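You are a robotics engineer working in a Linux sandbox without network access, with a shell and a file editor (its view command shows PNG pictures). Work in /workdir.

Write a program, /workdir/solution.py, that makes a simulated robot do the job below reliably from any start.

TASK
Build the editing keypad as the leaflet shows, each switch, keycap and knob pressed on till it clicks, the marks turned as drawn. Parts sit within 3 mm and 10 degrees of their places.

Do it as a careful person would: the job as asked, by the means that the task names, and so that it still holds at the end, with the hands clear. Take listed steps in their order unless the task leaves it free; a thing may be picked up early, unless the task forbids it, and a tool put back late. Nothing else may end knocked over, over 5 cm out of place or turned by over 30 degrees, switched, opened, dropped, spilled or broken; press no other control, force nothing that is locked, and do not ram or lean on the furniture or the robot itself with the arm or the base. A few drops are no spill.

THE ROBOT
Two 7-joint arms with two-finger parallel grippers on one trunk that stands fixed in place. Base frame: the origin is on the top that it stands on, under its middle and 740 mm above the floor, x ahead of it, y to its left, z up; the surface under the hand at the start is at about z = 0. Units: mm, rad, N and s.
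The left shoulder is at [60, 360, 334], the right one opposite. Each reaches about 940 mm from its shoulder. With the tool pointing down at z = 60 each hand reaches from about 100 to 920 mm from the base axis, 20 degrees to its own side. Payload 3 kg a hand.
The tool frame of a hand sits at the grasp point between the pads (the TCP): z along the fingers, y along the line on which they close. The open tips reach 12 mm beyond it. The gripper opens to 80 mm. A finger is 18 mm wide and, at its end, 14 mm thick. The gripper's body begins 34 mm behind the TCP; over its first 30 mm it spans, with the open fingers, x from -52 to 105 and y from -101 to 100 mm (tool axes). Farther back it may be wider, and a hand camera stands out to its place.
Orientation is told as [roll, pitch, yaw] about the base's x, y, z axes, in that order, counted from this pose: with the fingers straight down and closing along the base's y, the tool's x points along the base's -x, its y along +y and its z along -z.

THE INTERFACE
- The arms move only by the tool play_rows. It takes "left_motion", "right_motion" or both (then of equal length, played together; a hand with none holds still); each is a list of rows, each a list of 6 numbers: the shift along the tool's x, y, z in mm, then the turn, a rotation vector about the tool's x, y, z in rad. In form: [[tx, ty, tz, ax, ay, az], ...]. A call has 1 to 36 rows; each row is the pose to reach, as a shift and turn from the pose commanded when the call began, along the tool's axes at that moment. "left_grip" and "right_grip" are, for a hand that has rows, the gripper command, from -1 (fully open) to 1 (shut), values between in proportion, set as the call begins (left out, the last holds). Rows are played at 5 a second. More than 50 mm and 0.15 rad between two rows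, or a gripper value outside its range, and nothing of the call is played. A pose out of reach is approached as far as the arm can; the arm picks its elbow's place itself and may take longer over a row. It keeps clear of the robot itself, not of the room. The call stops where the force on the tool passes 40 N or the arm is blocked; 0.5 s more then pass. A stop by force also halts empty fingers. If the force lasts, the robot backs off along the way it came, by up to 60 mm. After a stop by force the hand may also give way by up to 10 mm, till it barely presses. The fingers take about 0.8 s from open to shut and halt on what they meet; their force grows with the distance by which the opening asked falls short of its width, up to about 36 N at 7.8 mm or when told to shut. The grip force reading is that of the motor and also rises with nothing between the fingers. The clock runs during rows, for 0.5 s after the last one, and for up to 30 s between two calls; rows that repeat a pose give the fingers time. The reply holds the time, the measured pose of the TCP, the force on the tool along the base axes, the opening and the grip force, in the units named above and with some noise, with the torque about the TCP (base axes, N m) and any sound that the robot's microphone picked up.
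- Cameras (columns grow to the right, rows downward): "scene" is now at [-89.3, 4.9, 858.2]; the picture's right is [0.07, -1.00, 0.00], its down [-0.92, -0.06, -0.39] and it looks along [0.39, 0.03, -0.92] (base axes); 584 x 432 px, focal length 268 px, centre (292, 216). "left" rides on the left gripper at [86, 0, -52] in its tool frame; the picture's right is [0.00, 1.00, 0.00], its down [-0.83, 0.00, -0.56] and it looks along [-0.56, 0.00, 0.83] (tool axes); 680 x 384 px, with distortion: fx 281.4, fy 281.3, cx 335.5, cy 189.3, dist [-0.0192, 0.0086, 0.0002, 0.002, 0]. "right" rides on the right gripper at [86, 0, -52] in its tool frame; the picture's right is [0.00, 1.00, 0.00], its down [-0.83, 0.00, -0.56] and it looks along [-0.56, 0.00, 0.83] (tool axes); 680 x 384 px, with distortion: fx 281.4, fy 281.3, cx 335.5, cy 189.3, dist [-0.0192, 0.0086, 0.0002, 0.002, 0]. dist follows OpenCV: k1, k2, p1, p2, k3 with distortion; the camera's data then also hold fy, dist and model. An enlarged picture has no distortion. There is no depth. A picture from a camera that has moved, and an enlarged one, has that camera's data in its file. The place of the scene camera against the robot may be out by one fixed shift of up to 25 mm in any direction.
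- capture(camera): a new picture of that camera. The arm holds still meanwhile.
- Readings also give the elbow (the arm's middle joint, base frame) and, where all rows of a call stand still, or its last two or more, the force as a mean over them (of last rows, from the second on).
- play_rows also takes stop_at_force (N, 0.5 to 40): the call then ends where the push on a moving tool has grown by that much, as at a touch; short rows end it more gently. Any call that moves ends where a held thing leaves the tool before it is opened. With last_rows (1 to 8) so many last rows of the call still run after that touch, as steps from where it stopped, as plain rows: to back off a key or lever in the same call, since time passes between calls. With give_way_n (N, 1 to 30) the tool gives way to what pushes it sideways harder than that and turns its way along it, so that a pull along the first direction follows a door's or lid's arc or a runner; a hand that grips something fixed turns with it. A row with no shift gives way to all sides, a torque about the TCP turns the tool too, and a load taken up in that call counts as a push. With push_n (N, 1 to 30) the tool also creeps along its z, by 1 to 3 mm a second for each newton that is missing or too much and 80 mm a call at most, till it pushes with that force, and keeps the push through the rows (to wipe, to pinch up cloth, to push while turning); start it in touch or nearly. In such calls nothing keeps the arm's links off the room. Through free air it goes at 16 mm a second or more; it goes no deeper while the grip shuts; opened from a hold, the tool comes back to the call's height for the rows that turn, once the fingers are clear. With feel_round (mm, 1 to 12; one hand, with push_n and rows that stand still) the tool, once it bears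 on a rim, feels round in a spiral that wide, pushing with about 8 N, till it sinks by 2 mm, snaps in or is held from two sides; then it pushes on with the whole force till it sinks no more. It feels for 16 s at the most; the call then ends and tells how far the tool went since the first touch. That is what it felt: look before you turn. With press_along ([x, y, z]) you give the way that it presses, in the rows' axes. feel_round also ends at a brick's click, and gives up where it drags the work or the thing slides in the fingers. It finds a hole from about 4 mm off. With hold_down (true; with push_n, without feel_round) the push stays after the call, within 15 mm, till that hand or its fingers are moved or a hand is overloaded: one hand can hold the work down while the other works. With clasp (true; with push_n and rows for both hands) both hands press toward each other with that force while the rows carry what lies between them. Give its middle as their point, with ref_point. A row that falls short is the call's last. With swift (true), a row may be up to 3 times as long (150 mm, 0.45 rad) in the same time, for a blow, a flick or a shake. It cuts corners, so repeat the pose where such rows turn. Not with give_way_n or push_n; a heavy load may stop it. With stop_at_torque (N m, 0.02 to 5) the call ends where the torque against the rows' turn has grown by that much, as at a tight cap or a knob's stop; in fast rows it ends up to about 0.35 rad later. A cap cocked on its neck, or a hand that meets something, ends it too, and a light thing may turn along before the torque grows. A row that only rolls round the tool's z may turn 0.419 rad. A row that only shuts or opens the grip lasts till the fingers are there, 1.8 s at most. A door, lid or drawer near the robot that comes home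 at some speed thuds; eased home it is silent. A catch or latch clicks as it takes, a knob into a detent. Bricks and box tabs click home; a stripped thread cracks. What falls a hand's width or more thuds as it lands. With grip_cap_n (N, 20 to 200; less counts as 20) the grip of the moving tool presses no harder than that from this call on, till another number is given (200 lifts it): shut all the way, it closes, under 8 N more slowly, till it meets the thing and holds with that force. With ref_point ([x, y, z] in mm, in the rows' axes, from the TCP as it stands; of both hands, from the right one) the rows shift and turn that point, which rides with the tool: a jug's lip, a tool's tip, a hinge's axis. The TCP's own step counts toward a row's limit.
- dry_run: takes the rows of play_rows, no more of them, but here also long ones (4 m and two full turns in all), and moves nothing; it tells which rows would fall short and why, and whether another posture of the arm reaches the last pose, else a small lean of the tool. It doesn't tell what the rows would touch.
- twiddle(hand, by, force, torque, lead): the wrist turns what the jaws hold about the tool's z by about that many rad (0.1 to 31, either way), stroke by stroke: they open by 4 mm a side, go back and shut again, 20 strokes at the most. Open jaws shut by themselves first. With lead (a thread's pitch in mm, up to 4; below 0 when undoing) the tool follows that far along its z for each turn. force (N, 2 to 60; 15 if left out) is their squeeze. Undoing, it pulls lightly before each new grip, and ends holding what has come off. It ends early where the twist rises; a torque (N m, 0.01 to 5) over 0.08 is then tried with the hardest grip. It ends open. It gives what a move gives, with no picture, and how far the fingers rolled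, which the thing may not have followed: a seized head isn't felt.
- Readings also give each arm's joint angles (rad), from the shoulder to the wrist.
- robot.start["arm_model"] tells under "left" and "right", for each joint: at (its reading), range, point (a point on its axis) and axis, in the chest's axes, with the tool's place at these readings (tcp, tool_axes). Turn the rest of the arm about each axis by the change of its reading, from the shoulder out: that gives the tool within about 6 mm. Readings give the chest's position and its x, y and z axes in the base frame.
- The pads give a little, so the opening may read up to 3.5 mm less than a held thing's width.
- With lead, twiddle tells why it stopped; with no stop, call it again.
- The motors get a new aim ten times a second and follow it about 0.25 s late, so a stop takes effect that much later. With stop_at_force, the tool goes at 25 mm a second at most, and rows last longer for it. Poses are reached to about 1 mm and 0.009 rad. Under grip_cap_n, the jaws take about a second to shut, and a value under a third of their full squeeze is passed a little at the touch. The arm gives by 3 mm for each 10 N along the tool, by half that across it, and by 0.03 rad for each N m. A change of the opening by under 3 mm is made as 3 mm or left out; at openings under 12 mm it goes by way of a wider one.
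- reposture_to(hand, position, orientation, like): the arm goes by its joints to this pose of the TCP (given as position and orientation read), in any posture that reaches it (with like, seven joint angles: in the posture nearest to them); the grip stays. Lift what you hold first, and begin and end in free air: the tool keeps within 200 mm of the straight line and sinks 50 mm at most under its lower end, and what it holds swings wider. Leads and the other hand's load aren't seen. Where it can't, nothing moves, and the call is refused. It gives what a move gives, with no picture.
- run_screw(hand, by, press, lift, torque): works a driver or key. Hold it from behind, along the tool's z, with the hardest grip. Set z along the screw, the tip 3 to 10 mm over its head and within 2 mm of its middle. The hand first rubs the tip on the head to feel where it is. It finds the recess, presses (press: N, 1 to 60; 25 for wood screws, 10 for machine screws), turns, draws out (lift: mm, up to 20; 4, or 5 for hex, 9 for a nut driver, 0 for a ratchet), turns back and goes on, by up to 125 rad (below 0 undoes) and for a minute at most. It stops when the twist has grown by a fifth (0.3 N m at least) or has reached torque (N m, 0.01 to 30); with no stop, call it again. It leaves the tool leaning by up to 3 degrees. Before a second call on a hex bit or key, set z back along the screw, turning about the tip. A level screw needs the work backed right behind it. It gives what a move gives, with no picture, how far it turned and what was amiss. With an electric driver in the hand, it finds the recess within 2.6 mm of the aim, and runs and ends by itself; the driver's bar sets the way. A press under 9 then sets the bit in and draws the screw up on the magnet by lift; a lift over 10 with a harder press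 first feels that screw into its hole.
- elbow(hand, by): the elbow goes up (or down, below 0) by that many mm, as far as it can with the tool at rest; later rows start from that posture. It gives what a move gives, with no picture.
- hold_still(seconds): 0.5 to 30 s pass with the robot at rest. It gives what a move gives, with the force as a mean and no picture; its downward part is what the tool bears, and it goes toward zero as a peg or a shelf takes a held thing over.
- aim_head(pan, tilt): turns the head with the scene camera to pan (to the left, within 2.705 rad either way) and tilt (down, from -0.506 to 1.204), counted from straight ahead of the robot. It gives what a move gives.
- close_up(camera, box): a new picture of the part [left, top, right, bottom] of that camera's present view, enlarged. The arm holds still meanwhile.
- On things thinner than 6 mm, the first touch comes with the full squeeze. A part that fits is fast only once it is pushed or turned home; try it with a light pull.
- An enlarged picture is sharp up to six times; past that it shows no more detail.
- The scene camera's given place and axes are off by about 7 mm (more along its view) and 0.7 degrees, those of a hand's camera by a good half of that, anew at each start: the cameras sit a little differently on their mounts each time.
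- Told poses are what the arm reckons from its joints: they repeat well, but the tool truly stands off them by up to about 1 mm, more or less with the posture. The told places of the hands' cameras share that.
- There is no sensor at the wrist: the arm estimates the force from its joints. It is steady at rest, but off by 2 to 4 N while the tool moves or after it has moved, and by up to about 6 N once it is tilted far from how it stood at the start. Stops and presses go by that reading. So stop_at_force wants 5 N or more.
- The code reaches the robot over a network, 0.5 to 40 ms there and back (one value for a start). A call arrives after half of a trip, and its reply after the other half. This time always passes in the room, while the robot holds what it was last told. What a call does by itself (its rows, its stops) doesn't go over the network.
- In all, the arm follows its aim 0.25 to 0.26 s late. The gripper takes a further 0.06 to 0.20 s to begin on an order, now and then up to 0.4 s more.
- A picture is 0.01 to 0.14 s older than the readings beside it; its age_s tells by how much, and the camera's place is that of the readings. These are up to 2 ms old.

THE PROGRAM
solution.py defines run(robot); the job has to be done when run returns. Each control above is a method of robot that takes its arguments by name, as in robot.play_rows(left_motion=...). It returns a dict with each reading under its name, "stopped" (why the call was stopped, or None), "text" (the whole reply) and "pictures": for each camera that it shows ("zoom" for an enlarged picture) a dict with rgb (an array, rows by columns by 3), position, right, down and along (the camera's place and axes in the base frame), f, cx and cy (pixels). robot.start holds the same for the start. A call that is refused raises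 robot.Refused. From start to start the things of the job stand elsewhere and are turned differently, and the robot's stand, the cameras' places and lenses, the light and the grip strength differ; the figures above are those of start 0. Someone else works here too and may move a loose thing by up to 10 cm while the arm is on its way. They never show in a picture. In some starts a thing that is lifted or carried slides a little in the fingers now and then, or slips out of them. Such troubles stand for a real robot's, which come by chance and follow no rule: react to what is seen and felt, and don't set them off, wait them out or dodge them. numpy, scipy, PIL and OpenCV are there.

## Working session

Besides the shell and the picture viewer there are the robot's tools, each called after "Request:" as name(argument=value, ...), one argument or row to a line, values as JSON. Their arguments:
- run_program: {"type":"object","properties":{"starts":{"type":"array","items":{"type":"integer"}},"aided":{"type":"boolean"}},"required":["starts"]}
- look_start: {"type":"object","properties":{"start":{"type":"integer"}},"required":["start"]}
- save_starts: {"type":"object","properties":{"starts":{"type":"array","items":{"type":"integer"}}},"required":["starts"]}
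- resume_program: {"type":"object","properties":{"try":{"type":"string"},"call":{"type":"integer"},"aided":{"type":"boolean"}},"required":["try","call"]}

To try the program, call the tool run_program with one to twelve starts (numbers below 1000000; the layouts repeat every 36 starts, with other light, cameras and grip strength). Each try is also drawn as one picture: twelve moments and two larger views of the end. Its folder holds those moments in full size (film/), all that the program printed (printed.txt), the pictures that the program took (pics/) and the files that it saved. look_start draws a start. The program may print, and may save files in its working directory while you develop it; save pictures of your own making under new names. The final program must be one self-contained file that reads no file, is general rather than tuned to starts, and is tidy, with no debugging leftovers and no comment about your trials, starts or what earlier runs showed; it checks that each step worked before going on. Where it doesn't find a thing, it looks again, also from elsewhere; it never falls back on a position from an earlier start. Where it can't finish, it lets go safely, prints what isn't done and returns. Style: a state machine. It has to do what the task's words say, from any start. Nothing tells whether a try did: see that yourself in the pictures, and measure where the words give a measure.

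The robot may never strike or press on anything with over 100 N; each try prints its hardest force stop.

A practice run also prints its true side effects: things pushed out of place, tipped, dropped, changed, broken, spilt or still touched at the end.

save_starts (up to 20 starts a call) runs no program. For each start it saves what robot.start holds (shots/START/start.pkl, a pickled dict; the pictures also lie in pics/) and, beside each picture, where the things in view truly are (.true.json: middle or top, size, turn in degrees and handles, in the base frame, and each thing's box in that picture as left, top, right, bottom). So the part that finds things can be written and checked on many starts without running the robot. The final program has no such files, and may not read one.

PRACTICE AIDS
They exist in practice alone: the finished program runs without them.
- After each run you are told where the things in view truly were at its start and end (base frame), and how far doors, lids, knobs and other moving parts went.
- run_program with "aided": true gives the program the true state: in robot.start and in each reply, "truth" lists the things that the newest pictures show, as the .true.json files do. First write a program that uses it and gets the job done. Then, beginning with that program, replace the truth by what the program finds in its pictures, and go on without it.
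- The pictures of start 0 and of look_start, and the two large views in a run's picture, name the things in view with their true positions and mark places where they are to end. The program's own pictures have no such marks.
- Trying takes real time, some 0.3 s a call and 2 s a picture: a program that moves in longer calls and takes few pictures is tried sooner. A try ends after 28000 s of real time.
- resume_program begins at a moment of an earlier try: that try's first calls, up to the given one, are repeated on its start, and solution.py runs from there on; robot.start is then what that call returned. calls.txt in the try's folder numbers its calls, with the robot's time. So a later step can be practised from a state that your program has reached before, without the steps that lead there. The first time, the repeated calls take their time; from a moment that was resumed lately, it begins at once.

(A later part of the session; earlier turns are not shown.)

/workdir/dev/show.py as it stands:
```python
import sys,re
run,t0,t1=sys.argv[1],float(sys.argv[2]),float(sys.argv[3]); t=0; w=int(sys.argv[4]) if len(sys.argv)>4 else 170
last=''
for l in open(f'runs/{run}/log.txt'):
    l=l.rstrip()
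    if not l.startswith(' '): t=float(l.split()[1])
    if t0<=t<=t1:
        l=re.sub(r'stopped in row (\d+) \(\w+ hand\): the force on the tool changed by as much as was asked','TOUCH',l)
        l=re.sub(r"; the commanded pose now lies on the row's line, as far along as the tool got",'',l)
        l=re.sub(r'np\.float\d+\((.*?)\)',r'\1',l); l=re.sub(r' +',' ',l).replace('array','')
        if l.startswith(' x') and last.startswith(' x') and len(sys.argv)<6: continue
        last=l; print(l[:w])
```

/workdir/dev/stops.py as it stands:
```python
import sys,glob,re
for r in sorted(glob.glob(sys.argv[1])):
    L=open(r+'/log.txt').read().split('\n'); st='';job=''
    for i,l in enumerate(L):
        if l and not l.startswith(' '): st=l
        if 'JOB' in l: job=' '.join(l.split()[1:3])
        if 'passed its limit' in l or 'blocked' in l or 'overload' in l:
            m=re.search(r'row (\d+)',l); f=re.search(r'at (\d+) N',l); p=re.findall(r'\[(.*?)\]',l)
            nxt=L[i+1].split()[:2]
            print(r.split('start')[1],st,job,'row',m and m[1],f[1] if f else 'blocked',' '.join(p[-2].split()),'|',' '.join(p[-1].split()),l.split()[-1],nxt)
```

Request:
run_program(
  starts=[216,217,219,220,222,223,224,225,227,230,232,235],
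)

```text
start 216: the program ran to its end; ended at 1172 s after 1214 calls; force stops 1, the hardest at 40 N; side effects: none; picture: runs/037_start216/film.png
truly, at the start (base frame, mm): keypad case middle [335.0, 165.0, 19.0], turned -165.0 degrees; white keycap middle [189.0, 116.0, 5.0], turned -43.0 degrees; green keycap middle [151.0, -242.0, 5.0], turned -49.0 degrees; knurled knob middle [382.0, 362.0, 9.0], turned -111.0 degrees; knurled knob middle [232.0, -184.0, 9.0], turned 130.0 degrees; leaflet middle [601.0, 106.0, 133.0], turned -92.0 degrees
truly, at the end (base frame, mm): keypad case middle [339.0, 151.0, 19.0], turned -173.0 degrees; key switch middle [314.0, 126.0, 27.0], turned -82.0 degrees; key switch middle [333.0, 173.0, 27.0], turned 98.0 degrees; yellow keycap middle [363.0, 133.0, 36.0], turned -172.0 degrees; black keycap middle [339.0, 130.0, 36.0], turned 98.0 degrees; key switch middle [358.0, 176.0, 27.0], turned -173.0 degrees; purple keycap middle [314.0, 126.0, 36.0], turned -172.0 degrees; pink keycap middle [358.0, 176.0, 36.0], turned -172.0 degrees; orange keycap middle [333.0, 173.0, 36.0], turned 98.0 degrees; knurled knob middle [275.0, 121.0, 35.0], turned 85.0 degrees; knurled knob middle [269.0, 165.0, 35.0], turned 56.0 degrees
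The keypad is built.

start 217: the program ran to its end; ended at 1076 s after 1046 calls; force stops 0; side effects: none; picture: runs/037_start217/film.png
truly, at the start (base frame, mm): keypad case middle [169.0, -67.0, 19.0], turned -128.0 degrees; green keycap middle [312.0, -117.0, 5.0], turned -177.0 degrees; key switch middle [394.0, 274.0, 8.0], turned -154.0 degrees; black keycap middle [497.0, -252.0, 5.0], turned 2.0 degrees; purple keycap middle [445.0, 66.0, 5.0], turned -124.0 degrees; red keycap middle [430.0, -176.0, 5.0], turned -113.0 degrees; blue keycap middle [251.0, -265.0, 5.0], turned 123.0 degrees; key switch middle [447.0, 265.0, 8.0], turned -96.0 degrees; pink keycap middle [397.0, 108.0, 5.0], turned -57.0 degrees; orange keycap middle [206.0, -332.0, 5.0], turned -78.0 degrees; knurled knob middle [302.0, 152.0, 9.0], turned -141.0 degrees; knurled knob middle [364.0, -245.0, 9.0], turned -60.0 degrees; leaflet middle [588.0, -4.0, 133.0], turned -89.0 degrees
truly, at the end (base frame, mm): keypad case middle [186.0, -83.0, 19.0], turned -128.0 degrees; white keycap middle [247.0, -39.0, 36.0], turned -128.0 degrees; key switch middle [216.0, -79.0, 27.0], turned 52.0 degrees; green keycap middle [231.0, -59.0, 36.0], turned -128.0 degrees; key switch middle [201.0, -98.0, 27.0], turned -128.0 degrees; yellow keycap middle [216.0, -79.0, 36.0], turned -128.0 degrees; key switch middle [185.0, -118.0, 27.0], turned -128.0 degrees; black keycap middle [201.0, -98.0, 36.0], turned -38.0 degrees; purple keycap middle [185.0, -118.0, 36.0], turned -128.0 degrees; red keycap middle [212.0, -12.0, 36.0], turned -38.0 degrees; blue keycap middle [197.0, -32.0, 36.0], turned 52.0 degrees; pink keycap middle [181.0, -52.0, 36.0],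 turned -128.0 degrees; orange keycap middle [166.0, -71.0, 36.0], turned -38.0 degrees; knurled knob middle [161.0, -149.0, 35.0], turned -178.0 degrees; knurled knob middle [127.0, -122.0, 35.0], turned 14.0 degrees
The keypad is built.

start 219: the program ran to its end; ended at 1713 s after 1700 calls; force stops 0; side effects: none; picture: runs/037_start219/film.png
truly, at the start (base frame, mm): keypad case middle [292.0, 54.0, 19.0], turned 170.0 degrees; key switch middle [435.0, 91.0, 8.0], turned -71.0 degrees; yellow keycap middle [136.0, -15.0, 5.0], turned -27.0 degrees; black keycap middle [218.0, -160.0, 5.0], turned 53.0 degrees; purple keycap middle [487.0, -157.0, 5.0], turned -159.0 degrees; pink keycap middle [393.0, 214.0, 5.0], turned 117.0 degrees; key switch middle [482.0, 411.0, 8.0], turned 59.0 degrees; knurled knob middle [363.0, 307.0, 9.0], turned -112.0 degrees; knurled knob middle [358.0, -129.0, 9.0], turned 57.0 degrees; leaflet middle [583.0, 157.0, 133.0], turned -87.0 degrees
truly, at the end (base frame, mm): keypad case middle [225.0, 92.0, 19.0], turned 168.0 degrees; key switch middle [242.0, 67.0, 27.0], turned -102.0 degrees; white keycap middle [291.0, 57.0, 36.0], turned 168.0 degrees; key switch middle [193.0, 77.0, 27.0], turned -102.0 degrees; green keycap middle [267.0, 62.0, 36.0], turned 168.0 degrees; key switch middle [291.0, 57.0, 27.0], turned -102.0 degrees; yellow keycap middle [42.0, 56.0, 5.0], turned 174.0 degrees; black keycap middle [218.0, 72.0, 36.0], turned 78.0 degrees; key switch middle [218.0, 72.0, 27.0], turned 78.0 degrees; purple keycap middle [193.0, 77.0, 36.0], turned 168.0 degrees; red keycap middle [300.0, 100.0, 36.0], turned -102.0 degrees; key switch middle [267.0, 62.0, 27.0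], turned 78.0 degrees; blue keycap middle [275.0, 105.0, 36.0], turned -101.0 degrees; key switch middle [251.0, 110.0, 27.0], turned -12.0 degrees; pink keycap middle [251.0, 110.0, 36.0], turned 168.0 degrees; key switch middle [226.0, 115.0, 27.0], turned -12.0 degrees
Not done: yellow keycap, knob 1, knob 2

start 220: the program ran to its end; ended at 1619 s after 1623 calls; force stops 1, the hardest at 40 N; side effects: none; picture: runs/037_start220/film.png
truly, at the start (base frame, mm): keypad case middle [299.0, 189.0, 19.0], turned -93.0 degrees; green keycap middle [421.0, -28.0, 5.0], turned 33.0 degrees; key switch middle [389.0, 469.0, 8.0], turned -117.0 degrees; yellow keycap middle [442.0, 288.0, 5.0], turned 3.0 degrees; key switch middle [427.0, 128.0, 8.0], turned 46.0 degrees; blue keycap middle [456.0, 60.0, 5.0], turned 14.0 degrees; pink keycap middle [426.0, 185.0, 5.0], turned 169.0 degrees; knurled knob middle [502.0, -61.0, 9.0], turned 119.0 degrees; leaflet middle [591.0, 232.0, 133.0], turned -88.0 degrees
truly, at the end (base frame, mm): keypad case middle [262.0, 162.0, 19.0], turned -89.0 degrees; key switch middle [284.0, 134.0, 27.0], turned -179.0 degrees; key switch middle [283.0, 159.0, 27.0], turned -89.0 degrees; yellow keycap middle [283.0, 184.0, 36.0], turned -89.0 degrees; key switch middle [283.0, 184.0, 27.0], turned -89.0 degrees; black keycap middle [283.0, 159.0, 36.0], turned 91.0 degrees; purple keycap middle [284.0, 134.0, 36.0], turned -89.0 degrees; pink keycap middle [239.0, 184.0, 36.0], turned 90.0 degrees; orange keycap middle [239.0, 159.0, 36.0], turned 1.0 degrees; knurled knob middle [240.0, 95.0, 35.0], turned 145.0 degrees; knurled knob middle [284.0, 95.0, 35.0], turned 106.0 degrees;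 leaflet middle [591.0, 232.0, 133.0], turned -88.0 degrees
The keypad is built.

start 222: the program ran to its end; ended at 1071 s after 1076 calls; force stops 1, the hardest at 40 N; side effects: none; picture: runs/037_start222/film.png
truly, at the start (base frame, mm): keypad case middle [280.0, 190.0, 19.0], turned -90.0 degrees; key switch middle [399.0, 329.0, 8.0], turned 9.0 degrees; black keycap middle [395.0, 132.0, 5.0], turned -75.0 degrees; key switch middle [423.0, 188.0, 8.0], turned -87.0 degrees; blue keycap middle [445.0, 276.0, 5.0], turned 73.0 degrees; knurled knob middle [174.0, 118.0, 9.0], turned 129.0 degrees; leaflet middle [594.0, 165.0, 133.0], turned -88.0 degrees
truly, at the end (base frame, mm): keypad case middle [282.0, 182.0, 19.0], turned -90.0 degrees; key switch middle [302.0, 154.0, 27.0], turned 0.0 degrees; key switch middle [303.0, 204.0, 27.0], turned 90.0 degrees; yellow keycap middle [303.0, 204.0, 36.0], turned 90.0 degrees; key switch middle [303.0, 179.0, 27.0], turned -90.0 degrees; black keycap middle [303.0, 179.0, 36.0], turned 0.0 degrees; purple keycap middle [302.0, 154.0, 36.0], turned -90.0 degrees; pink keycap middle [259.0, 204.0, 36.0], turned 90.0 degrees; orange keycap middle [259.0, 179.0, 36.0], turned -90.0 degrees; knurled knob middle [258.0, 115.0, 35.0], turned -36.0 degrees; knurled knob middle [302.0, 115.0, 35.0], turned 128.0 degrees
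The keypad is built.

start 223: the program ran to its end; ended at 1877 s after 1713 calls; force stops 0; side effects: none; picture: runs/037_start223/film.png
truly, at the start (base frame, mm): keypad case middle [228.0, 258.0, 19.0], turned -112.0 degrees; white keycap middle [415.0, 184.0, 5.0], turned -178.0 degrees; green keycap middle [538.0, -72.0, 5.0], turned 160.0 degrees; yellow keycap middle [389.0, 307.0, 5.0], turned 118.0 degrees; key switch middle [462.0, 165.0, 8.0], turned 138.0 degrees; black keycap middle [351.0, 155.0, 5.0], turned 45.0 degrees; purple keycap middle [62.0, 125.0, 5.0], turned 167.0 degrees; red keycap middle [423.0, -46.0, 5.0], turned 37.0 degrees; key switch middle [461.0, 398.0, 8.0], turned 79.0 degrees; blue keycap middle [378.0, 68.0, 5.0], turned 24.0 degrees; key switch middle [419.0, 495.0, 8.0], turned -133.0 degrees; pink keycap middle [386.0, 113.0, 5.0], turned -133.0 degrees; key switch middle [420.0, 456.0, 8.0], turned -164.0 degrees; orange keycap middle [202.0, -172.0, 5.0], turned 168.0 degrees; knurled knob middle [316.0, 95.0, 9.0], turned 80.0 degrees; knurled knob middle [351.0, -42.0, 9.0], turned 29.0 degrees
truly, at the end (base frame, mm): keypad case middle [270.0, 226.0, 19.0], turned -110.0 degrees; key switch middle [273.0, 301.0, 27.0], turned -110.0 degrees; white keycap middle [315.0, 286.0, 36.0], turned -110.0 degrees; key switch middle [315.0, 286.0, 27.0], turned 160.0 degrees; green keycap middle [306.0, 263.0, 36.0], turned -110.0 degrees; key switch middle [289.0, 216.0, 27.0], turned 70.0 degrees; yellow keycap middle [297.0, 239.0, 36.0], turned 70.0 degrees; key switch middle [280.0, 192.0, 27.0], turned -110.0 degrees; black keycap middle [289.0, 216.0, 36.0], turned 70.0 degrees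; key switch middle [306.0, 263.0, 27.0], turned 70.0 degrees; purple keycap middle [280.0, 192.0, 36.0], turned -110.0 degrees; key switch middle [297.0, 239.0, 27.0], turned 160.0 degrees; red keycap middle [273.0, 301.0, 36.0], turned 70.0 degrees; blue keycap middle [265.0, 278.0, 36.0], turned 70.0 degrees; pink keycap middle [256.0, 254.0, 36.0], turned -110.0 degrees; orange keycap middle [247.0, 231.0, 36.0], turned 160.0 degrees
The keypad is built.

start 224: the program ran to its end; ended at 1162 s after 1209 calls; force stops 0; side effects: none; picture: runs/037_start224/film.png
truly, at the start (base frame, mm): keypad case middle [187.0, -74.0, 19.0], turned -23.0 degrees; white keycap middle [300.0, 182.0, 5.0], turned 29.0 degrees; key switch middle [415.0, 290.0, 8.0], turned 4.0 degrees; green keycap middle [356.0, -36.0, 5.0], turned -171.0 degrees; yellow keycap middle [322.0, -288.0, 5.0], turned 151.0 degrees; black keycap middle [219.0, 66.0, 5.0], turned 19.0 degrees; key switch middle [216.0, 380.0, 8.0], turned 9.0 degrees; purple keycap middle [337.0, -197.0, 5.0], turned 87.0 degrees; key switch middle [448.0, 197.0, 8.0], turned -68.0 degrees; red keycap middle [267.0, 52.0, 5.0], turned 1.0 degrees; blue keycap middle [371.0, 95.0, 5.0], turned 11.0 degrees; pink keycap middle [196.0, -218.0, 5.0], turned -33.0 degrees; orange keycap middle [470.0, -5.0, 5.0], turned 172.0 degrees; knurled knob middle [318.0, 102.0, 9.0], turned 60.0 degrees; knurled knob middle [59.0, -219.0, 9.0], turned -28.0 degrees; leaflet middle [599.0, 61.0, 133.0], turned -92.0 degrees
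truly, at the end (base frame, mm): keypad case middle [220.0, -87.0, 19.0], turned -23.0 degrees; white keycap middle [162.0, -39.0, 36.0], turned -23.0 degrees; key switch middle [208.0, -59.0, 27.0], turned -23.0 degrees; green keycap middle [185.0, -49.0, 36.0], turned -23.0 degrees; yellow keycap middle [208.0, -59.0, 36.0], turned 157.0 degrees; black keycap middle [231.0, -69.0, 36.0], turned 67.0 degrees; purple keycap middle [254.0, -78.0, 36.0], turned -23.0 degrees; key switch middle [231.0, -69.0, 27.0], turned -113.0 degrees; red keycap middle [145.0, -80.0, 36.0], turned 67.0 degrees; blue keycap middle [168.0, -89.0, 36.0], turned -23.0 degrees; key switch middle [254.0, -78.0, 27.0], turned 157.0 degrees; pink keycap middle [191.0, -99.0, 36.0], turned -23.0 degrees; orange keycap middle [214.0, -109.0, 36.0], turned -113.0 degrees; knurled knob middle [290.0, -94.0, 35.0], turned 91.0 degrees; knurled knob middle [273.0, -134.0, 35.0], turned -27.0 degrees
The keypad is built.

start 225: the program ran to its end; ended at 1769 s after 1631 calls; force stops 0; side effects: none; picture: runs/037_start225/film.png
truly, at the start (base frame, mm): keypad case middle [291.0, 54.0, 19.0], turned -96.0 degrees; green keycap middle [461.0, 59.0, 5.0], turned 10.0 degrees; key switch middle [375.0, 183.0, 8.0], turned -109.0 degrees; yellow keycap middle [391.0, 87.0, 5.0], turned -92.0 degrees; key switch middle [494.0, 282.0, 8.0], turned -1.0 degrees; key switch middle [408.0, 134.0, 8.0], turned -154.0 degrees; red keycap middle [106.0, 89.0, 5.0], turned -21.0 degrees; blue keycap middle [344.0, -168.0, 5.0], turned -37.0 degrees; key switch middle [385.0, 233.0, 8.0], turned 159.0 degrees; pink keycap middle [503.0, -205.0, 5.0], turned -116.0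 degrees; orange keycap middle [383.0, -118.0, 5.0], turned 93.0 degrees; knurled knob middle [242.0, 341.0, 9.0], turned -49.0 degrees; knurled knob middle [425.0, 179.0, 9.0], turned 120.0 degrees; leaflet middle [608.0, 36.0, 133.0], turned -90.0 degrees
truly, at the end (base frame, mm): keypad case middle [290.0, 58.0, 19.0], turned -97.0 degrees; yellow keycap middle [313.0, 78.0, 36.0], turned -97.0 degrees; black keycap middle [310.0, 53.0, 36.0], turned 83.0 degrees; purple keycap middle [307.0, 28.0, 36.0], turned -97.0 degrees; key switch middle [307.0, 28.0, 27.0], turned -97.0 degrees; key switch middle [313.0, 78.0, 27.0], turned 83.0 degrees; key switch middle [310.0, 53.0, 27.0], turned 173.0 degrees; pink keycap middle [270.0, 83.0, 36.0], turned -97.0 degrees; orange keycap middle [267.0, 58.0, 36.0], turned 83.0 degrees; knurled knob middle [259.0, -5.0, 35.0], turned 23.0 degrees; knurled knob middle [302.0, -11.0, 35.0], turned -167.0 degrees
The keypad is built.

start 227: the program ran to its end; ended at 2792 s after 2447 calls; force stops 1, the hardest at 40 N; side effects: none; picture: runs/037_start227/film.png
truly, at the start (base frame, mm): keypad case middle [188.0, -76.0, 19.0], turned 88.0 degrees; white keycap middle [450.0, -158.0, 5.0], turned -7.0 degrees; green keycap middle [268.0, 86.0, 5.0], turned 46.0 degrees; yellow keycap middle [427.0, 22.0, 5.0], turned -109.0 degrees; black keycap middle [397.0, -220.0, 5.0], turned 111.0 degrees; purple keycap middle [363.0, -117.0, 5.0], turned 170.0 degrees; key switch middle [433.0, 134.0, 8.0], turned -15.0 degrees; red keycap middle [506.0, -221.0, 5.0], turned 162.0 degrees; blue keycap middle [416.0, -259.0, 5.0], turned -108.0 degrees; pink keycap middle [463.0, -93.0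, 5.0], turned -20.0 degrees; orange keycap middle [73.0, -183.0, 5.0], turned -59.0 degrees; knurled knob middle [382.0, -12.0, 9.0], turned -120.0 degrees; knurled knob middle [240.0, -260.0, 9.0], turned -4.0 degrees; leaflet middle [606.0, 27.0, 133.0], turned -90.0 degrees
truly, at the end (base frame, mm): keypad case middle [186.0, -72.0, 19.0], turned 88.0 degrees; white keycap middle [162.0, -143.0, 36.0], turned 88.0 degrees; green keycap middle [163.0, -118.0, 36.0], turned 88.0 degrees; key switch middle [209.0, -69.0, 27.0], turned 178.0 degrees; yellow keycap middle [164.0, -93.0, 36.0], turned -92.0 degrees; black keycap middle [165.0, -68.0, 36.0], turned 88.0 degrees; purple keycap middle [166.0, -43.0, 36.0], turned 88.0 degrees; key switch middle [166.0, -43.0, 27.0], turned -93.0 degrees; red keycap middle [206.0, -144.0, 36.0], turned 177.0 degrees; blue keycap middle [207.0, -119.0, 36.0], turned -92.0 degrees; pink keycap middle [208.0, -94.0, 36.0], turned -93.0 degrees; orange keycap middle [209.0, -69.0, 36.0], turned -93.0 degrees; knurled knob middle [167.0, -4.0, 35.0], turned -123.0 degrees; knurled knob middle [321.0, -30.0, 11.0], turned 88.0 degrees
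Not done: knob 2

start 230: the program ran to its end; ended at 1647 s after 1522 calls; force stops 0; side effects: none; picture: runs/037_start230/film.png
truly, at the start (base frame, mm): keypad case middle [340.0, 118.0, 19.0], turned -168.0 degrees; green keycap middle [426.0, -115.0, 5.0], turned -132.0 degrees; knurled knob middle [249.0, 246.0, 9.0], turned -17.0 degrees; knurled knob middle [366.0, -100.0, 9.0], turned -134.0 degrees; leaflet middle [576.0, 84.0, 133.0], turned -92.0 degrees
truly, at the end (base frame, mm): keypad case middle [336.0, 116.0, 19.0], turned -169.0 degrees; yellow keycap middle [362.0, 100.0, 36.0], turned -168.0 degrees; black keycap middle [338.0, 95.0, 36.0], turned 102.0 degrees; purple keycap middle [313.0, 90.0, 36.0], turned -169.0 degrees; key switch middle [313.0, 90.0, 27.0], turned 101.0 degrees; key switch middle [353.0, 143.0, 27.0], turned 11.0 degrees; key switch middle [329.0, 138.0, 27.0], turned -169.0 degrees; pink keycap middle [353.0, 143.0, 36.0], turned -168.0 degrees; orange keycap middle [329.0, 138.0, 36.0], turned 101.0 degrees; knurled knob middle [266.0, 126.0, 35.0], turned -5.0 degrees; knurled knob middle [275.0, 82.0, 35.0], turned -137.0 degrees
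The keypad is built.

start 232: the program ran to its end; ended at 1082 s after 1172 calls; force stops 0; side effects: none; picture: runs/037_start232/film.png
truly, at the start (base frame, mm): keypad case middle [239.0, 6.0, 19.0], turned 6.0 degrees; green keycap middle [185.0, -179.0, 5.0], turned -136.0 degrees; yellow keycap middle [323.0, -134.0, 5.0], turned -49.0 degrees; purple keycap middle [406.0, -18.0, 5.0], turned -121.0 degrees; red keycap middle [345.0, -174.0, 5.0], turned -71.0 degrees; blue keycap middle [267.0, -168.0, 5.0], turned 60.0 degrees; pink keycap middle [415.0, -113.0, 5.0], turned -101.0 degrees; knurled knob middle [366.0, 343.0, 9.0], turned 108.0 degrees; knurled knob middle [235.0, -99.0, 9.0], turned 131.0 degrees; leaflet middle [587.0, 49.0, 133.0], turned -89.0 degrees
truly, at the end (base frame, mm): keypad case middle [236.0, 7.0, 19.0], turned 5.0 degrees; key switch middle [212.0, 26.0, 27.0], turned -175.0 degrees; green keycap middle [187.0, 24.0, 36.0], turned 5.0 degrees; yellow keycap middle [212.0, 26.0, 36.0], turned 5.0 degrees; key switch middle [237.0, 28.0, 27.0], turned -175.0 degrees; black keycap middle [237.0, 28.0, 36.0], turned -85.0 degrees; key switch middle [241.0, -16.0, 27.0], turned 95.0 degrees; purple keycap middle [262.0, 30.0, 36.0], turned 5.0 degrees; key switch middle [262.0, 30.0, 27.0], turned -175.0 degrees; key switch middle [191.0, -20.0, 27.0], turned 95.0 degrees; blue keycap middle [191.0, -20.0, 36.0], turned 95.0 degrees; key switch middle [216.0, -18.0, 27.0], turned -175.0 degrees; pink keycap middle [216.0, -18.0, 36.0], turned -175.0 degrees; orange keycap middle [241.0, -16.0, 36.0], turned 5.0 degrees; knurled knob middle [304.0, -10.0, 35.0], turned 120.0 degrees; knurled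 knob middle [300.0, 34.0, 35.0], turned 139.0 degrees
The keypad is built.

start 235: the program ran to its end; ended at 1449 s after 1342 calls; force stops 4, the hardest at 40 N; side effects: none; picture: runs/037_start235/film.png
truly, at the start (base frame, mm): keypad case middle [284.0, 177.0, 19.0], turned -82.0 degrees; knurled knob middle [225.0, 330.0, 9.0], turned 117.0 degrees; knurled knob middle [357.0, 12.0, 9.0], turned 127.0 degrees; leaflet middle [600.0, 222.0, 133.0], turned -91.0 degrees
truly, at the end (base frame, mm): keypad case middle [363.0, 144.0, 19.0], turned -107.0 degrees; yellow keycap middle [390.0, 159.0, 36.0], turned 73.0 degrees; black keycap middle [383.0, 135.0, 36.0], turned -17.0 degrees; purple keycap middle [376.0, 111.0, 36.0], turned -106.0 degrees; key switch middle [390.0, 159.0, 27.0], turned -107.0 degrees; key switch middle [376.0, 111.0, 27.0], turned -107.0 degrees; pink keycap middle [348.0, 172.0, 36.0], turned 73.0 degrees; key switch middle [383.0, 135.0, 27.0], turned 163.0 degrees; orange keycap middle [340.0, 148.0, 36.0], turned 163.0 degrees; knurled knob middle [322.0, 86.0, 35.0], turned -9.0 degrees; knurled knob middle [364.0, 74.0, 35.0], turned 140.0 degrees
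The keypad is built.
```

```bash
cd /workdir; python dev/brief.py "runs/037_start227" odd | tail -22 | cut -c1-200; python dev/brief.py "runs/037_start219" odd | tail -8 | cut -c1-200;  python dev/brief.py "runs/037_start235" odd | cut -c1-160; python dev/stops.py 'runs/037_*'
```

```text
== runs/037_start227
 <find_case> <survey>
131 l swit(272,125)>s2 z-0.3 w14.4 <FORCED> <DROP> <search> S S E[sw z24.3 t1 0.84;sw z24.3 t1 0.84]
162 x4 l swit(181,-85)>Non z0.2 w14.4
222 l swit(337,265)>s3 z0.2 w14.4 h0.5,-0.4/1.0 T0.5 C0.8 <!!> C3.0 H0.1* a0.4/0.8
393 r swit(154,261,-0.5)>Non z0.0 w14.4 <search> S
430 l swit(320,116)>s6 z-0.1 w14.4 <FORCED> <DROP> <search> S S E[sw z24.1 t1 0.89;sw z24.1 t1 0.9]
471 x10 l swit(232,-104)>Non z0.3 w14.7
528 l swit(111,210,-0.5)>Non
535 x4 l swit(110,208,0.6)>Non z-0.1 w14.4
660 l purp(362,-119)>pur z0.3 w17.1 <FORCED> <DROP> <search> S
724 l whit(448,-159)>whi z-0.3 w17.1 <ASIDE>
751 x9 l whit(399,-131)>Non z-0.1 w17.1
774 l whit(368,-181)>whi z1.2 w17.1 <FORCED> <DROP> <search> S S E[wh z24.2 t2 0.96;wh z24.2 t2 0.97]
807 x9 l whit(231,-158)>Non z0.4 w17.1
851 l oran(74,-187,-0.3)>Non z0.2 w17.1
894 r red(502,-225,-0.3)>Non z0.2 w17.1
966 l yell(427,21)>Non z-0.2 w17.1
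1033 l knob(239,-261)>k2 z0.1 w21.3 <FORCED> <DROP> <search> S S E[kn z24.0 t2 0.76;kn z23.7 t180 0.8]
1063 x15 l knob(217,-32,-0.5)>Non z0.2 w21.3 <search> S E[kn z-4.9 t20 0.57] S S E[kn z-11.7 t115 0.25] S E[kn z-9.4 t31 0.18] E[kn z5.3 t64 0.27] S S E[kn z-8.1 t88 0.62] S E[kn z-11.1 t53 0.16] S S 
768 x14 l oran(310,-104,-0.5)>Non z0.3 w17.4
849 r yell(139,-17,-0.3)>Non z4.5 w16.1 <DROP> <search> S S E[ye z20.3 t168 0.39] E[ye z-10.2 t54 0.38] S E[ye z8.0 t59 0.15;ye z17.0 t54 0.51] E[ye z13.2 t123 0.27;ye z35.4 t135 0.32] E[ye z-0.4 t108
1000 x38 r gree(165,185)>Non z-0.3 w17.2
1029 r gree(372,189)>gre z-0.2 w16.9 <FORCED> <DROP>
1048 r purp(82,24,-0.5)>Non z0.1 w0.0 <lose> <survey> <search> S E[ye z11.1 t47 0.31] S E[ye z24.0 t50 0.49;ye z35.6 t39 0.96]
1133 x10 r yell(291,100)>Non z0.3 w16.9 <search> S S E[ye z-0.0 t78 0.28] E[ye z21.6 t91 0.34] E[ye z1.5 t58 0.3;ye z35.6 t18 0.49] S E[ye z38.0 t53 0.26;ye z33.3 t22 0.49] E[ye z14.5 t95 0.27;ye z35.
1341 x3 r purp(115,30,0.3)>Non z0.1 w16.9
1363 r purp(253,-37)>pur z-0.4 w16.9 h-0.9,-0.4/1.0 T1.7 P3.7* a0.4/1.0 <survey> <search> S S E[ye z1.1 t95 0.28] E[ye z10.8 t57 0.36] S E[ye z30.2 t133 0.33;ye z35.9 t136 0.31] E[ye z33.9 t24 0.14;ye
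== runs/037_start235
 <find_case> <survey> <search> S
110 x15 l swit(429,208)>s4 z-0.1 w14.4 <FORCED> <DROP> <search> S S E[sw z24.3 t0 0.85;sw z24.3 t0 0.85]
139 x15 l swit(318,180)>Non z-0.3 w14.4
164 l swit(331,-50)>s4 z-0.3 w14.4 <FORCED> <DROP> <search> S S E[sw z0.6 t100 0.91]
197 x10 l swit(333,12,-0.5)>Non z0.3 w14.4 <search> S E[sw z1.1 t48 0.9]
246 x10 l swit(344,-75,0.3)>Non z-0.4 w14.4
299 l swit(397,273)>s5 z-0.2 w14.4 h1.6,-0.8/1.0 T0.8 C1.2 <!!> C3.1 H-0.7* a0.4/1.0
408 l swit(145,475,0.8)>Non z0.1 w14.4
492 l swit(356,416)>Non z0.4 w14.4
534 r swit(399,288)>s6 z0.0 w14.4 h0.8,-0.2/1.0 T-0.1 C-0.1 C0.2 <!!> C3.1 H-0.3* a0.7/0.8
581 l swit(426,447)>Non z0.2 w14.8
670 l swit(473,526)>Non z-0.2 w14.4
764 r yell(384,130)>Non z-0.3 w17.0
789 r purp(374,208)>Non z-0.5 w17.0
814 r case(291,109)>Non <slide> z0.1 w49.6
836 x12 r swit(174,297,-0.5)>Non
864 x12 l swit(168,301,0.9)>Non z0.0 w13.3
927 l swit(297,-110)>s9 z0.1 w14.4 h1.5,-0.9/1.0 T-0.1 C0.1 C1.8 <!!> C2.8 H-0.5* a0.2/1.0
958 l whit(456,72)>whi z-0.2 w17.0 <FORCED> <DROP> <search> S
1068 l red(188,78)>red z0.2 w17.0 <FORCED> <DROP> <search> S
1196 r blue(172,223,-0.3)>Non z2.0 w17.0
1242 r knob(361,11)>k1 z-0.3 w21.1 <FORCED> <DROP> <search> S
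1280 x10 l knob(229,331,-0.5)>Non z0.4 w20.7
1334 l knob(400,313)>k2 z0.3 w21.1 <FORCED> <DROP> <search> S S E[kn z24.3 t160 0.77;kn z24.3 t160 0.77]
1374 x10 l knob(332,121,-0.5)>Non z0.7 w20.7
1416 l knob(299,-18)>k2 z-0.3 w21.1 h1.3,-0.2/1.0 T1.0 C4.2 <!!> P15.3* a0.7/0.9 <finish> end 1440.70
216 take 574.70 right yellow row 3 40 379.2 8.8 12.9 | 1.2 -1.1 0.1 26.10 ['gripped', '0.60']
220 press 925.00 left switch row 8 40 326.5 173.4 36.3 | -0.6 0. 1.5 14.50 ['circle', '2.83']
222 push_home 127.00 left switch row 10 40 301. 187. 47.5 | -2.2 0.5 2.3 0.00 ['home', '-0.54']
227 press 240.80 left switch row 5 40 166.2 -99.2 36.5 | -1.3 -1.4 0.2 14.40 ['circle', '3.00']
235 press 312.50 left switch row 6 40 308.7 151.1 36.4 | 0.6 -1.2 -0.4 14.40 ['circle', '3.08']
235 press 560.00 right switch row 18 40 249.7 242.7 36.7 | -0.4 0.1 0.5 14.40 ['circle', '3.14']
235 press 941.40 left switch row 7 40 347.5 147.3 36.7 | 1.2 -0.1 -1. 14.40 ['circle', '2.75']
235 press 1429.70 left knob row 16 40 322. 84.6 38.9 | -0.2 0.6 -0.9 21.10 ['push', '15.29']
```

```bash
cd /workdir && wc -l src/*.py && python dev/show.py 037_start227 1000 1300 | cut -c1-220 | head -90
```

```text
   137 src/10_geometry.py
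   118 src/20_kit.py
   176 src/30_vision.py
   235 src/40_finding.py
    92 src/45_fallen.py
   271 src/50_arms.py
   215 src/60_bench.py
   228 src/70_plans.py
   194 src/75_crew.py
   410 src/80_builder.py
  2076 total
press 1003.70
 . left 1005.40 TOUCH None [163.9 -95.2 45. ] [-1.1 0.2 0.1] 17.10
 touch 2.94 False 5.20
 . left 1007.90 TOUCH snap [163.8 -95.2 43.8] [-0.4 -0.5 -0.4] 17.10
 push 4.14 True [-0.4 -0.5 -0.4]
check 1010.10
 after [ 0.56 0.4 -0. ] -0.28 1.00
choose 1010.10
 JOB left knob [381.45 -13.18 16.5 -1.57 0. ] -> knob 1 [167.26 -5.57 54.72 4.68 0. ] 1
approach 1010.10
 seen [0.26 0.81 0. ] 0.77
take 1012.50
 creep [ 0.49 -0.42 -0.3 ] [ 0.29 -0.17 0.07]
 gripped -0.20 21.00
carry 1017.50
aim 1021.50
 held [-0.44 0.5 -0.08] [ 0.16 0.03 -0. ] 0.98 0.98 [ 0.13 0.5 16.22]
 case [185.21 -72.53 0.37] 87.60 [-0.58 1.02 0.16]
 creep [-0.18 0.2 -0.1 ] [ 0.17 -0.23 0.42]
press 1024.70
 . left 1026.30 TOUCH None [166.9 -4.7 52.6] [-0.2 0.4 1.8] 21.00
 touch 2.00 False 13.30
 . left 1030.30 TOUCH snap [167. -4.8 39.8] [-0.7 -1.1 -4.1] 21.30
 push 14.80 True [-0.7 -1.1 -4.1]
check 1032.70
 after [ 0.8 0.12 -0. ] 0.00 0.96
choose 1032.70
 JOB left knob [ 238.74 -260.97 16.5 -1.57 0. ] -> knob 2 [211. -6.3 54.87 4.67 0. ] 1
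approach 1032.70
 seen [0.62 0.56 0. ] 0.91
take 1034.90
 creep [0.34 0.41 0.3 ] [-0. 0.29 0.3 ]
 gripped 0.10 21.30
carry 1041.20
 FORCED [211.1 -5.6 85.6]
mishap 1047.90
 MISHAP 0.00 [211.1 -5.7 85.6]
choose 1049.80
search 1049.80
 case [185.48 -71.81 -0.01] 87.63 [ 0.27 0.71 -0.39]
 suspects []
 suspects [(0.3, 211, -25, 34), (0.15, 103, -9, 8), (0.14, 315, 134, 8), (0.12, 103, 22, 8), (0.11, 283, 26, 8), (0.1, 179, 2, 34)]
 odd 0.3101698
 odd 0.25987542
 x left [211.1 -25.7 119. -3.1 0.15] 1 row 5, 6 (row 5: the arm would meet the robot's body; short by 0.0 mm and 1.396 rad; another posture of the arm reaches the last po
 odd 0.35970634
 examined [211.1 -25.7 34. ] [211.1 -25.7 34. ] [('knob', ([213.86, -34.82, 33.34]), 24.0, 2, 0.76), ('knob', ([213.7 , -34.94, 32.65]), 23.7, 180, 0.8)]
choose 1063.10
 x left [214.83 -39.13 40.15 1.83 -0.5 ] 1 row 5, 6, 7, 8 (row 5: the arm would meet the robot's body; short by 6.0 mm and 1.431 rad; another posture of the arm reaches t
 JOB left knob [216.77 -31.87 40.15 3.93 -0.5 ] -> None [316.37 -30.26 18.27 6.24 0.85] 1
approach 1071.60
take 1077.20
 creep [-0.47 -0.23 0.35] [ 0.16 -0.34 0.09]
 gripped 0.25 21.30
carry 1081.70
set_down 1090.20
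 creep [ 0.41 0.85 -0.87] [ 0. 0. -0.35]
 set down [317.76 -29.41 12.18] []
choose 1098.40
search 1098.40
 case [185.36 -71.95 0.07] 87.67 [-0.11 -0.14 0.08]
 suspects [(1.0, 317, -29, 12)]
 odd 0.3363954
 odd 0.31440622
 x left [317.76 -29.41 97.18 -2.89 0.15] 1 row 5, 6 (row 5: the arm would meet the robot's body; short by 0.0 mm and 1.379 rad; another posture of the arm reaches the las
 odd 0.40894026
 examined [317.76 -29.41 12.18] [323.76 -32.41 -2.82] [('knob', ([321.89, -30.75, 7. ]), -4.9, 20, 0.57)]
 suspects [(0.35, 317, -25, 8), (0.14, 185, -1, 34), (0.13, 333, -45, 8), (0.11, 245, 18, 8), (0.1, 285, 26, 8), (0.08, 241, -161, 8)]
 x left [185.36 -96.95 124.07 0.21 0.15] 1 row 5, 6 (row 5: joint 2, 7 at its end (1 is at the shoulder); short by 2.0 mm and 0.297 rad; another posture of the arm reache
 suspects [(0.25, 305, -27, 8), (0.21, 305, -39, 8), (0.16, 101, -15, 8), (0.15, 193, -79, 34), (0.14, 101, -19, 8), (0.14, 105, -15, 8)]
 x left [126.36 9.05 93. -0.66 0.15] 3 row 7, 8, 9, 10 (row 7: joint 7 at its end (1 is at the shoulder); short by 0.0 mm and 1.553 rad; another posture of the arm reache
 odd 0.1703847
 odd 0.11149649
 x left [126.36 -15.95 93. -4.26 -0.2 ] 3 row 8, 9, 10, 11, 12 (row 8: the arm would meet the robot's body; short by 0.0 mm and 0.681 rad; another posture of the arm reac
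 odd 0.17975459
 examined [101.36 -15.95 8. ] [ 98.36 -15.95 -1. ] [('knob', ([93.06, -9.52, 1.39]), -11.7, 115, 0.25)]
 case [184.96 -71.98 0.13] 87.74 [-0.41 -0.02 0.05]
 parts [] ['knob']
 suspects [(0.33, 316, -27, 8), (0.33, 315, -32, 8), (0.21, 317, 250, 8), (0.2, 318, 249, 8), (0.16, 155, -403, 8), (0.16, 162, 415, 8)]
 odd 0.22206998
 odd 0.191393
 odd 0.18621159
 examined [317.78 250.64 8. ] [320.78 253.64 -1. ] [('knob', ([312.45, 247.5 , 3.59]), -9.4, 31, 0.18)]
 x left [ 255.35 -353.17 93. -0.65 0.15] 1 row 5, 6 (row 5: the arm would meet the other arm; short by 64.0 mm and 0.07 rad; no clear posture reaches the last pose from h
 odd 0.011717416
 odd 0.010040748
 odd 0.04941949
 examined [ 155.35 -403.17 8. ] [ 161.35 -385.17 23. ] [('knob', ([ 165.35, -393.87, 18.7 ]), 5.3, 64, 0.27)]
 x right [245. 350. 135. 0.56 0.15] 1 row 3, 4 (row 3: the arm would meet the other arm; short by 61.0 mm and 0.105 rad; no clear posture reaches the last pose from here;
 suspects [(0.08, 100, 444, 8), (0.05, 152, 356, 8)]
```

```bash
cd /workdir && cat src/45_fallen.py
```

```text
# ---------------------------------------------------------------- finding fallen parts

def edge_field(image, faint):
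    """For each pixel, how clear an edge it lies on, and that times the cosine and sine of twice the edge's angle.
    Edges with the slope `faint` count half."""
    logs = cv2.GaussianBlur(np.log(image + 20), (0, 0), 0.8)
    dx, dy = (cv2.Sobel(logs, -1, *way, scale=0.125) for way in ((1, 0), (0, 1)))
    field = np.stack([dx * dx + dy * dy, dx * dx - dy * dy, 2 * dx * dy], -1).sum(2)
    return field / (field[..., :1] + faint ** 2)


class Oddness:
    """Where a view shows edges of all directions close together that none of the known (solid, pose) pairs,
    grown by `slack` mm, accounts for."""

    DENSITY = 1.2

    def __init__(self, view, centre, half, known, slack):
        self.view, self.centre = view, centre
        image, seen = view.flatten(Pose(centre), half, self.DENSITY)
        self.middle = (np.array(seen.shape) - 1) / 2
        y, x = (np.indices(seen.shape).reshape(2, -1) - self.middle[:, None]) / self.DENSITY
        covered = view.hidden(view.along_rays(centre + np.c_[x, y, 0 * x], 0), known + view.screens, slack)
        field = edge_field(image, 0.12) * (seen & ~covered.reshape(seen.shape))[..., None]
        field = cv2.GaussianBlur(field, (0, 0), 7 * self.DENSITY, borderType=cv2.BORDER_CONSTANT)
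        self.map = field[..., 0] - np.hypot(field[..., 1], field[..., 2])

    def at(self, points):
        offsets = (self.view.along_rays(points, self.centre[2]) - self.centre)[:, 1::-1]
        return ndimage.map_coordinates(self.map, (offsets * self.DENSITY + self.middle).T, order=1)


def attitudes(turned):
    """Rotations that cover, to about 10 degrees, all the ways in which a part can lie."""
    heights = np.linspace(1, -1, 160)
    spins = [0] if turned else np.arange(6) * QUARTER / 6
    return [Rotation.from_euler("ZYZ", (2.4 * k, np.arccos(z), spin)).as_matrix()
            for k, z in enumerate(heights) for spin in spins]


class Silhouettes:
    """Scores, in one view, the outlines of a shape at many small shifts from a point."""

    DENSITY, SPAN, HALF = 1.5, 18, 42

    def __init__(self, view, point, shifts):
        ray = point - view.camera.p
        self.distance = np.linalg.norm(ray)
        across = np.cross(view.camera.R[:, 1], ray)
        across /= np.linalg.norm(across)
        self.plane = Pose(point, np.c_[across, np.cross(ray, across) / self.distance, ray / self.distance])
        image, seen = view.flatten(self.plane, self.HALF / self.DENSITY, self.DENSITY)
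        field = edge_field(image, 0.045)[..., 1:] * seen[..., None]
        self.windows = np.lib.stride_tricks.sliding_window_view(field, (2 * self.SPAN + 1,) * 2, (0, 1))
        self.moves = np.clip(np.round(self.project(shifts)).astype(int) + self.SPAN, 0, 2 * self.SPAN)

    def project(self, offsets):
        local = offsets @ self.plane.R
        return self.DENSITY * local[:, :2] / (1 + local[:, 2:] / self.distance)

    def scores(self, clouds):
        """For each shift, how well the outlines of these clouds of points (counted from the point) lie on edges."""
        total, length = 0.0, 0.0
        for cloud in clouds:
            hull = cv2.convexHull(self.project(cloud).astype(np.float32))[:, 0] @ (1, 1j)
            hull = np.r_[hull, hull[0]]
            run = np.r_[0, np.cumsum(np.abs(np.diff(hull)))]
            outline = np.interp(np.linspace(0, run[-1], int(run[-1] / 3) + 2), run, hull)
            sides, middles = np.diff(outline), (outline[1:] + outline[:-1]) / 2
            doubled = -sides ** 2 / np.abs(sides)
            columns, rows = np.round([middles.real, middles.imag]).astype(int) + self.HALF - self.SPAN
            total += np.tensordot(np.c_[doubled.real, doubled.imag].astype(np.float32), self.windows[rows, columns])
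            length += run[-1]
        return total[self.moves[:, 1], self.moves[:, 0]] / length


def find_fallen(views, point, middles, kind):
    """The part of this kind, however it lies, that best fits several close views of a point.
    Its middle is at one of `middles`."""
    shape, shifts = kind.blank, middles - point
    judges, guesses = [Silhouettes(view, point, shifts) for view in views], []
    for axes in attitudes(shape.turned):
        clouds = [(solid.points - kind.middle) @ axes.T for solid in shape.solids]
        scores = sum(judge.scores(clouds) for judge in judges)
        guesses.append((scores.max(), Pose(point + shifts[scores.argmax()] - axes @ kind.middle, axes)))
    parts = []
    for _, guess in sorted(guesses, key=lambda guess: -guess[0])[:16]:
        pose, edges = fit(views, shape, guess, np.array([3, 3, 3, 0.3, 0.3, 0.3]), (1.8, 1.2, 0.8, 0.5))
        parts.append(Part(kind, pose, np.mean([edge.support(pose) for edge in edges] or [0])))
    return max(parts, key=lambda part: part.score)
```

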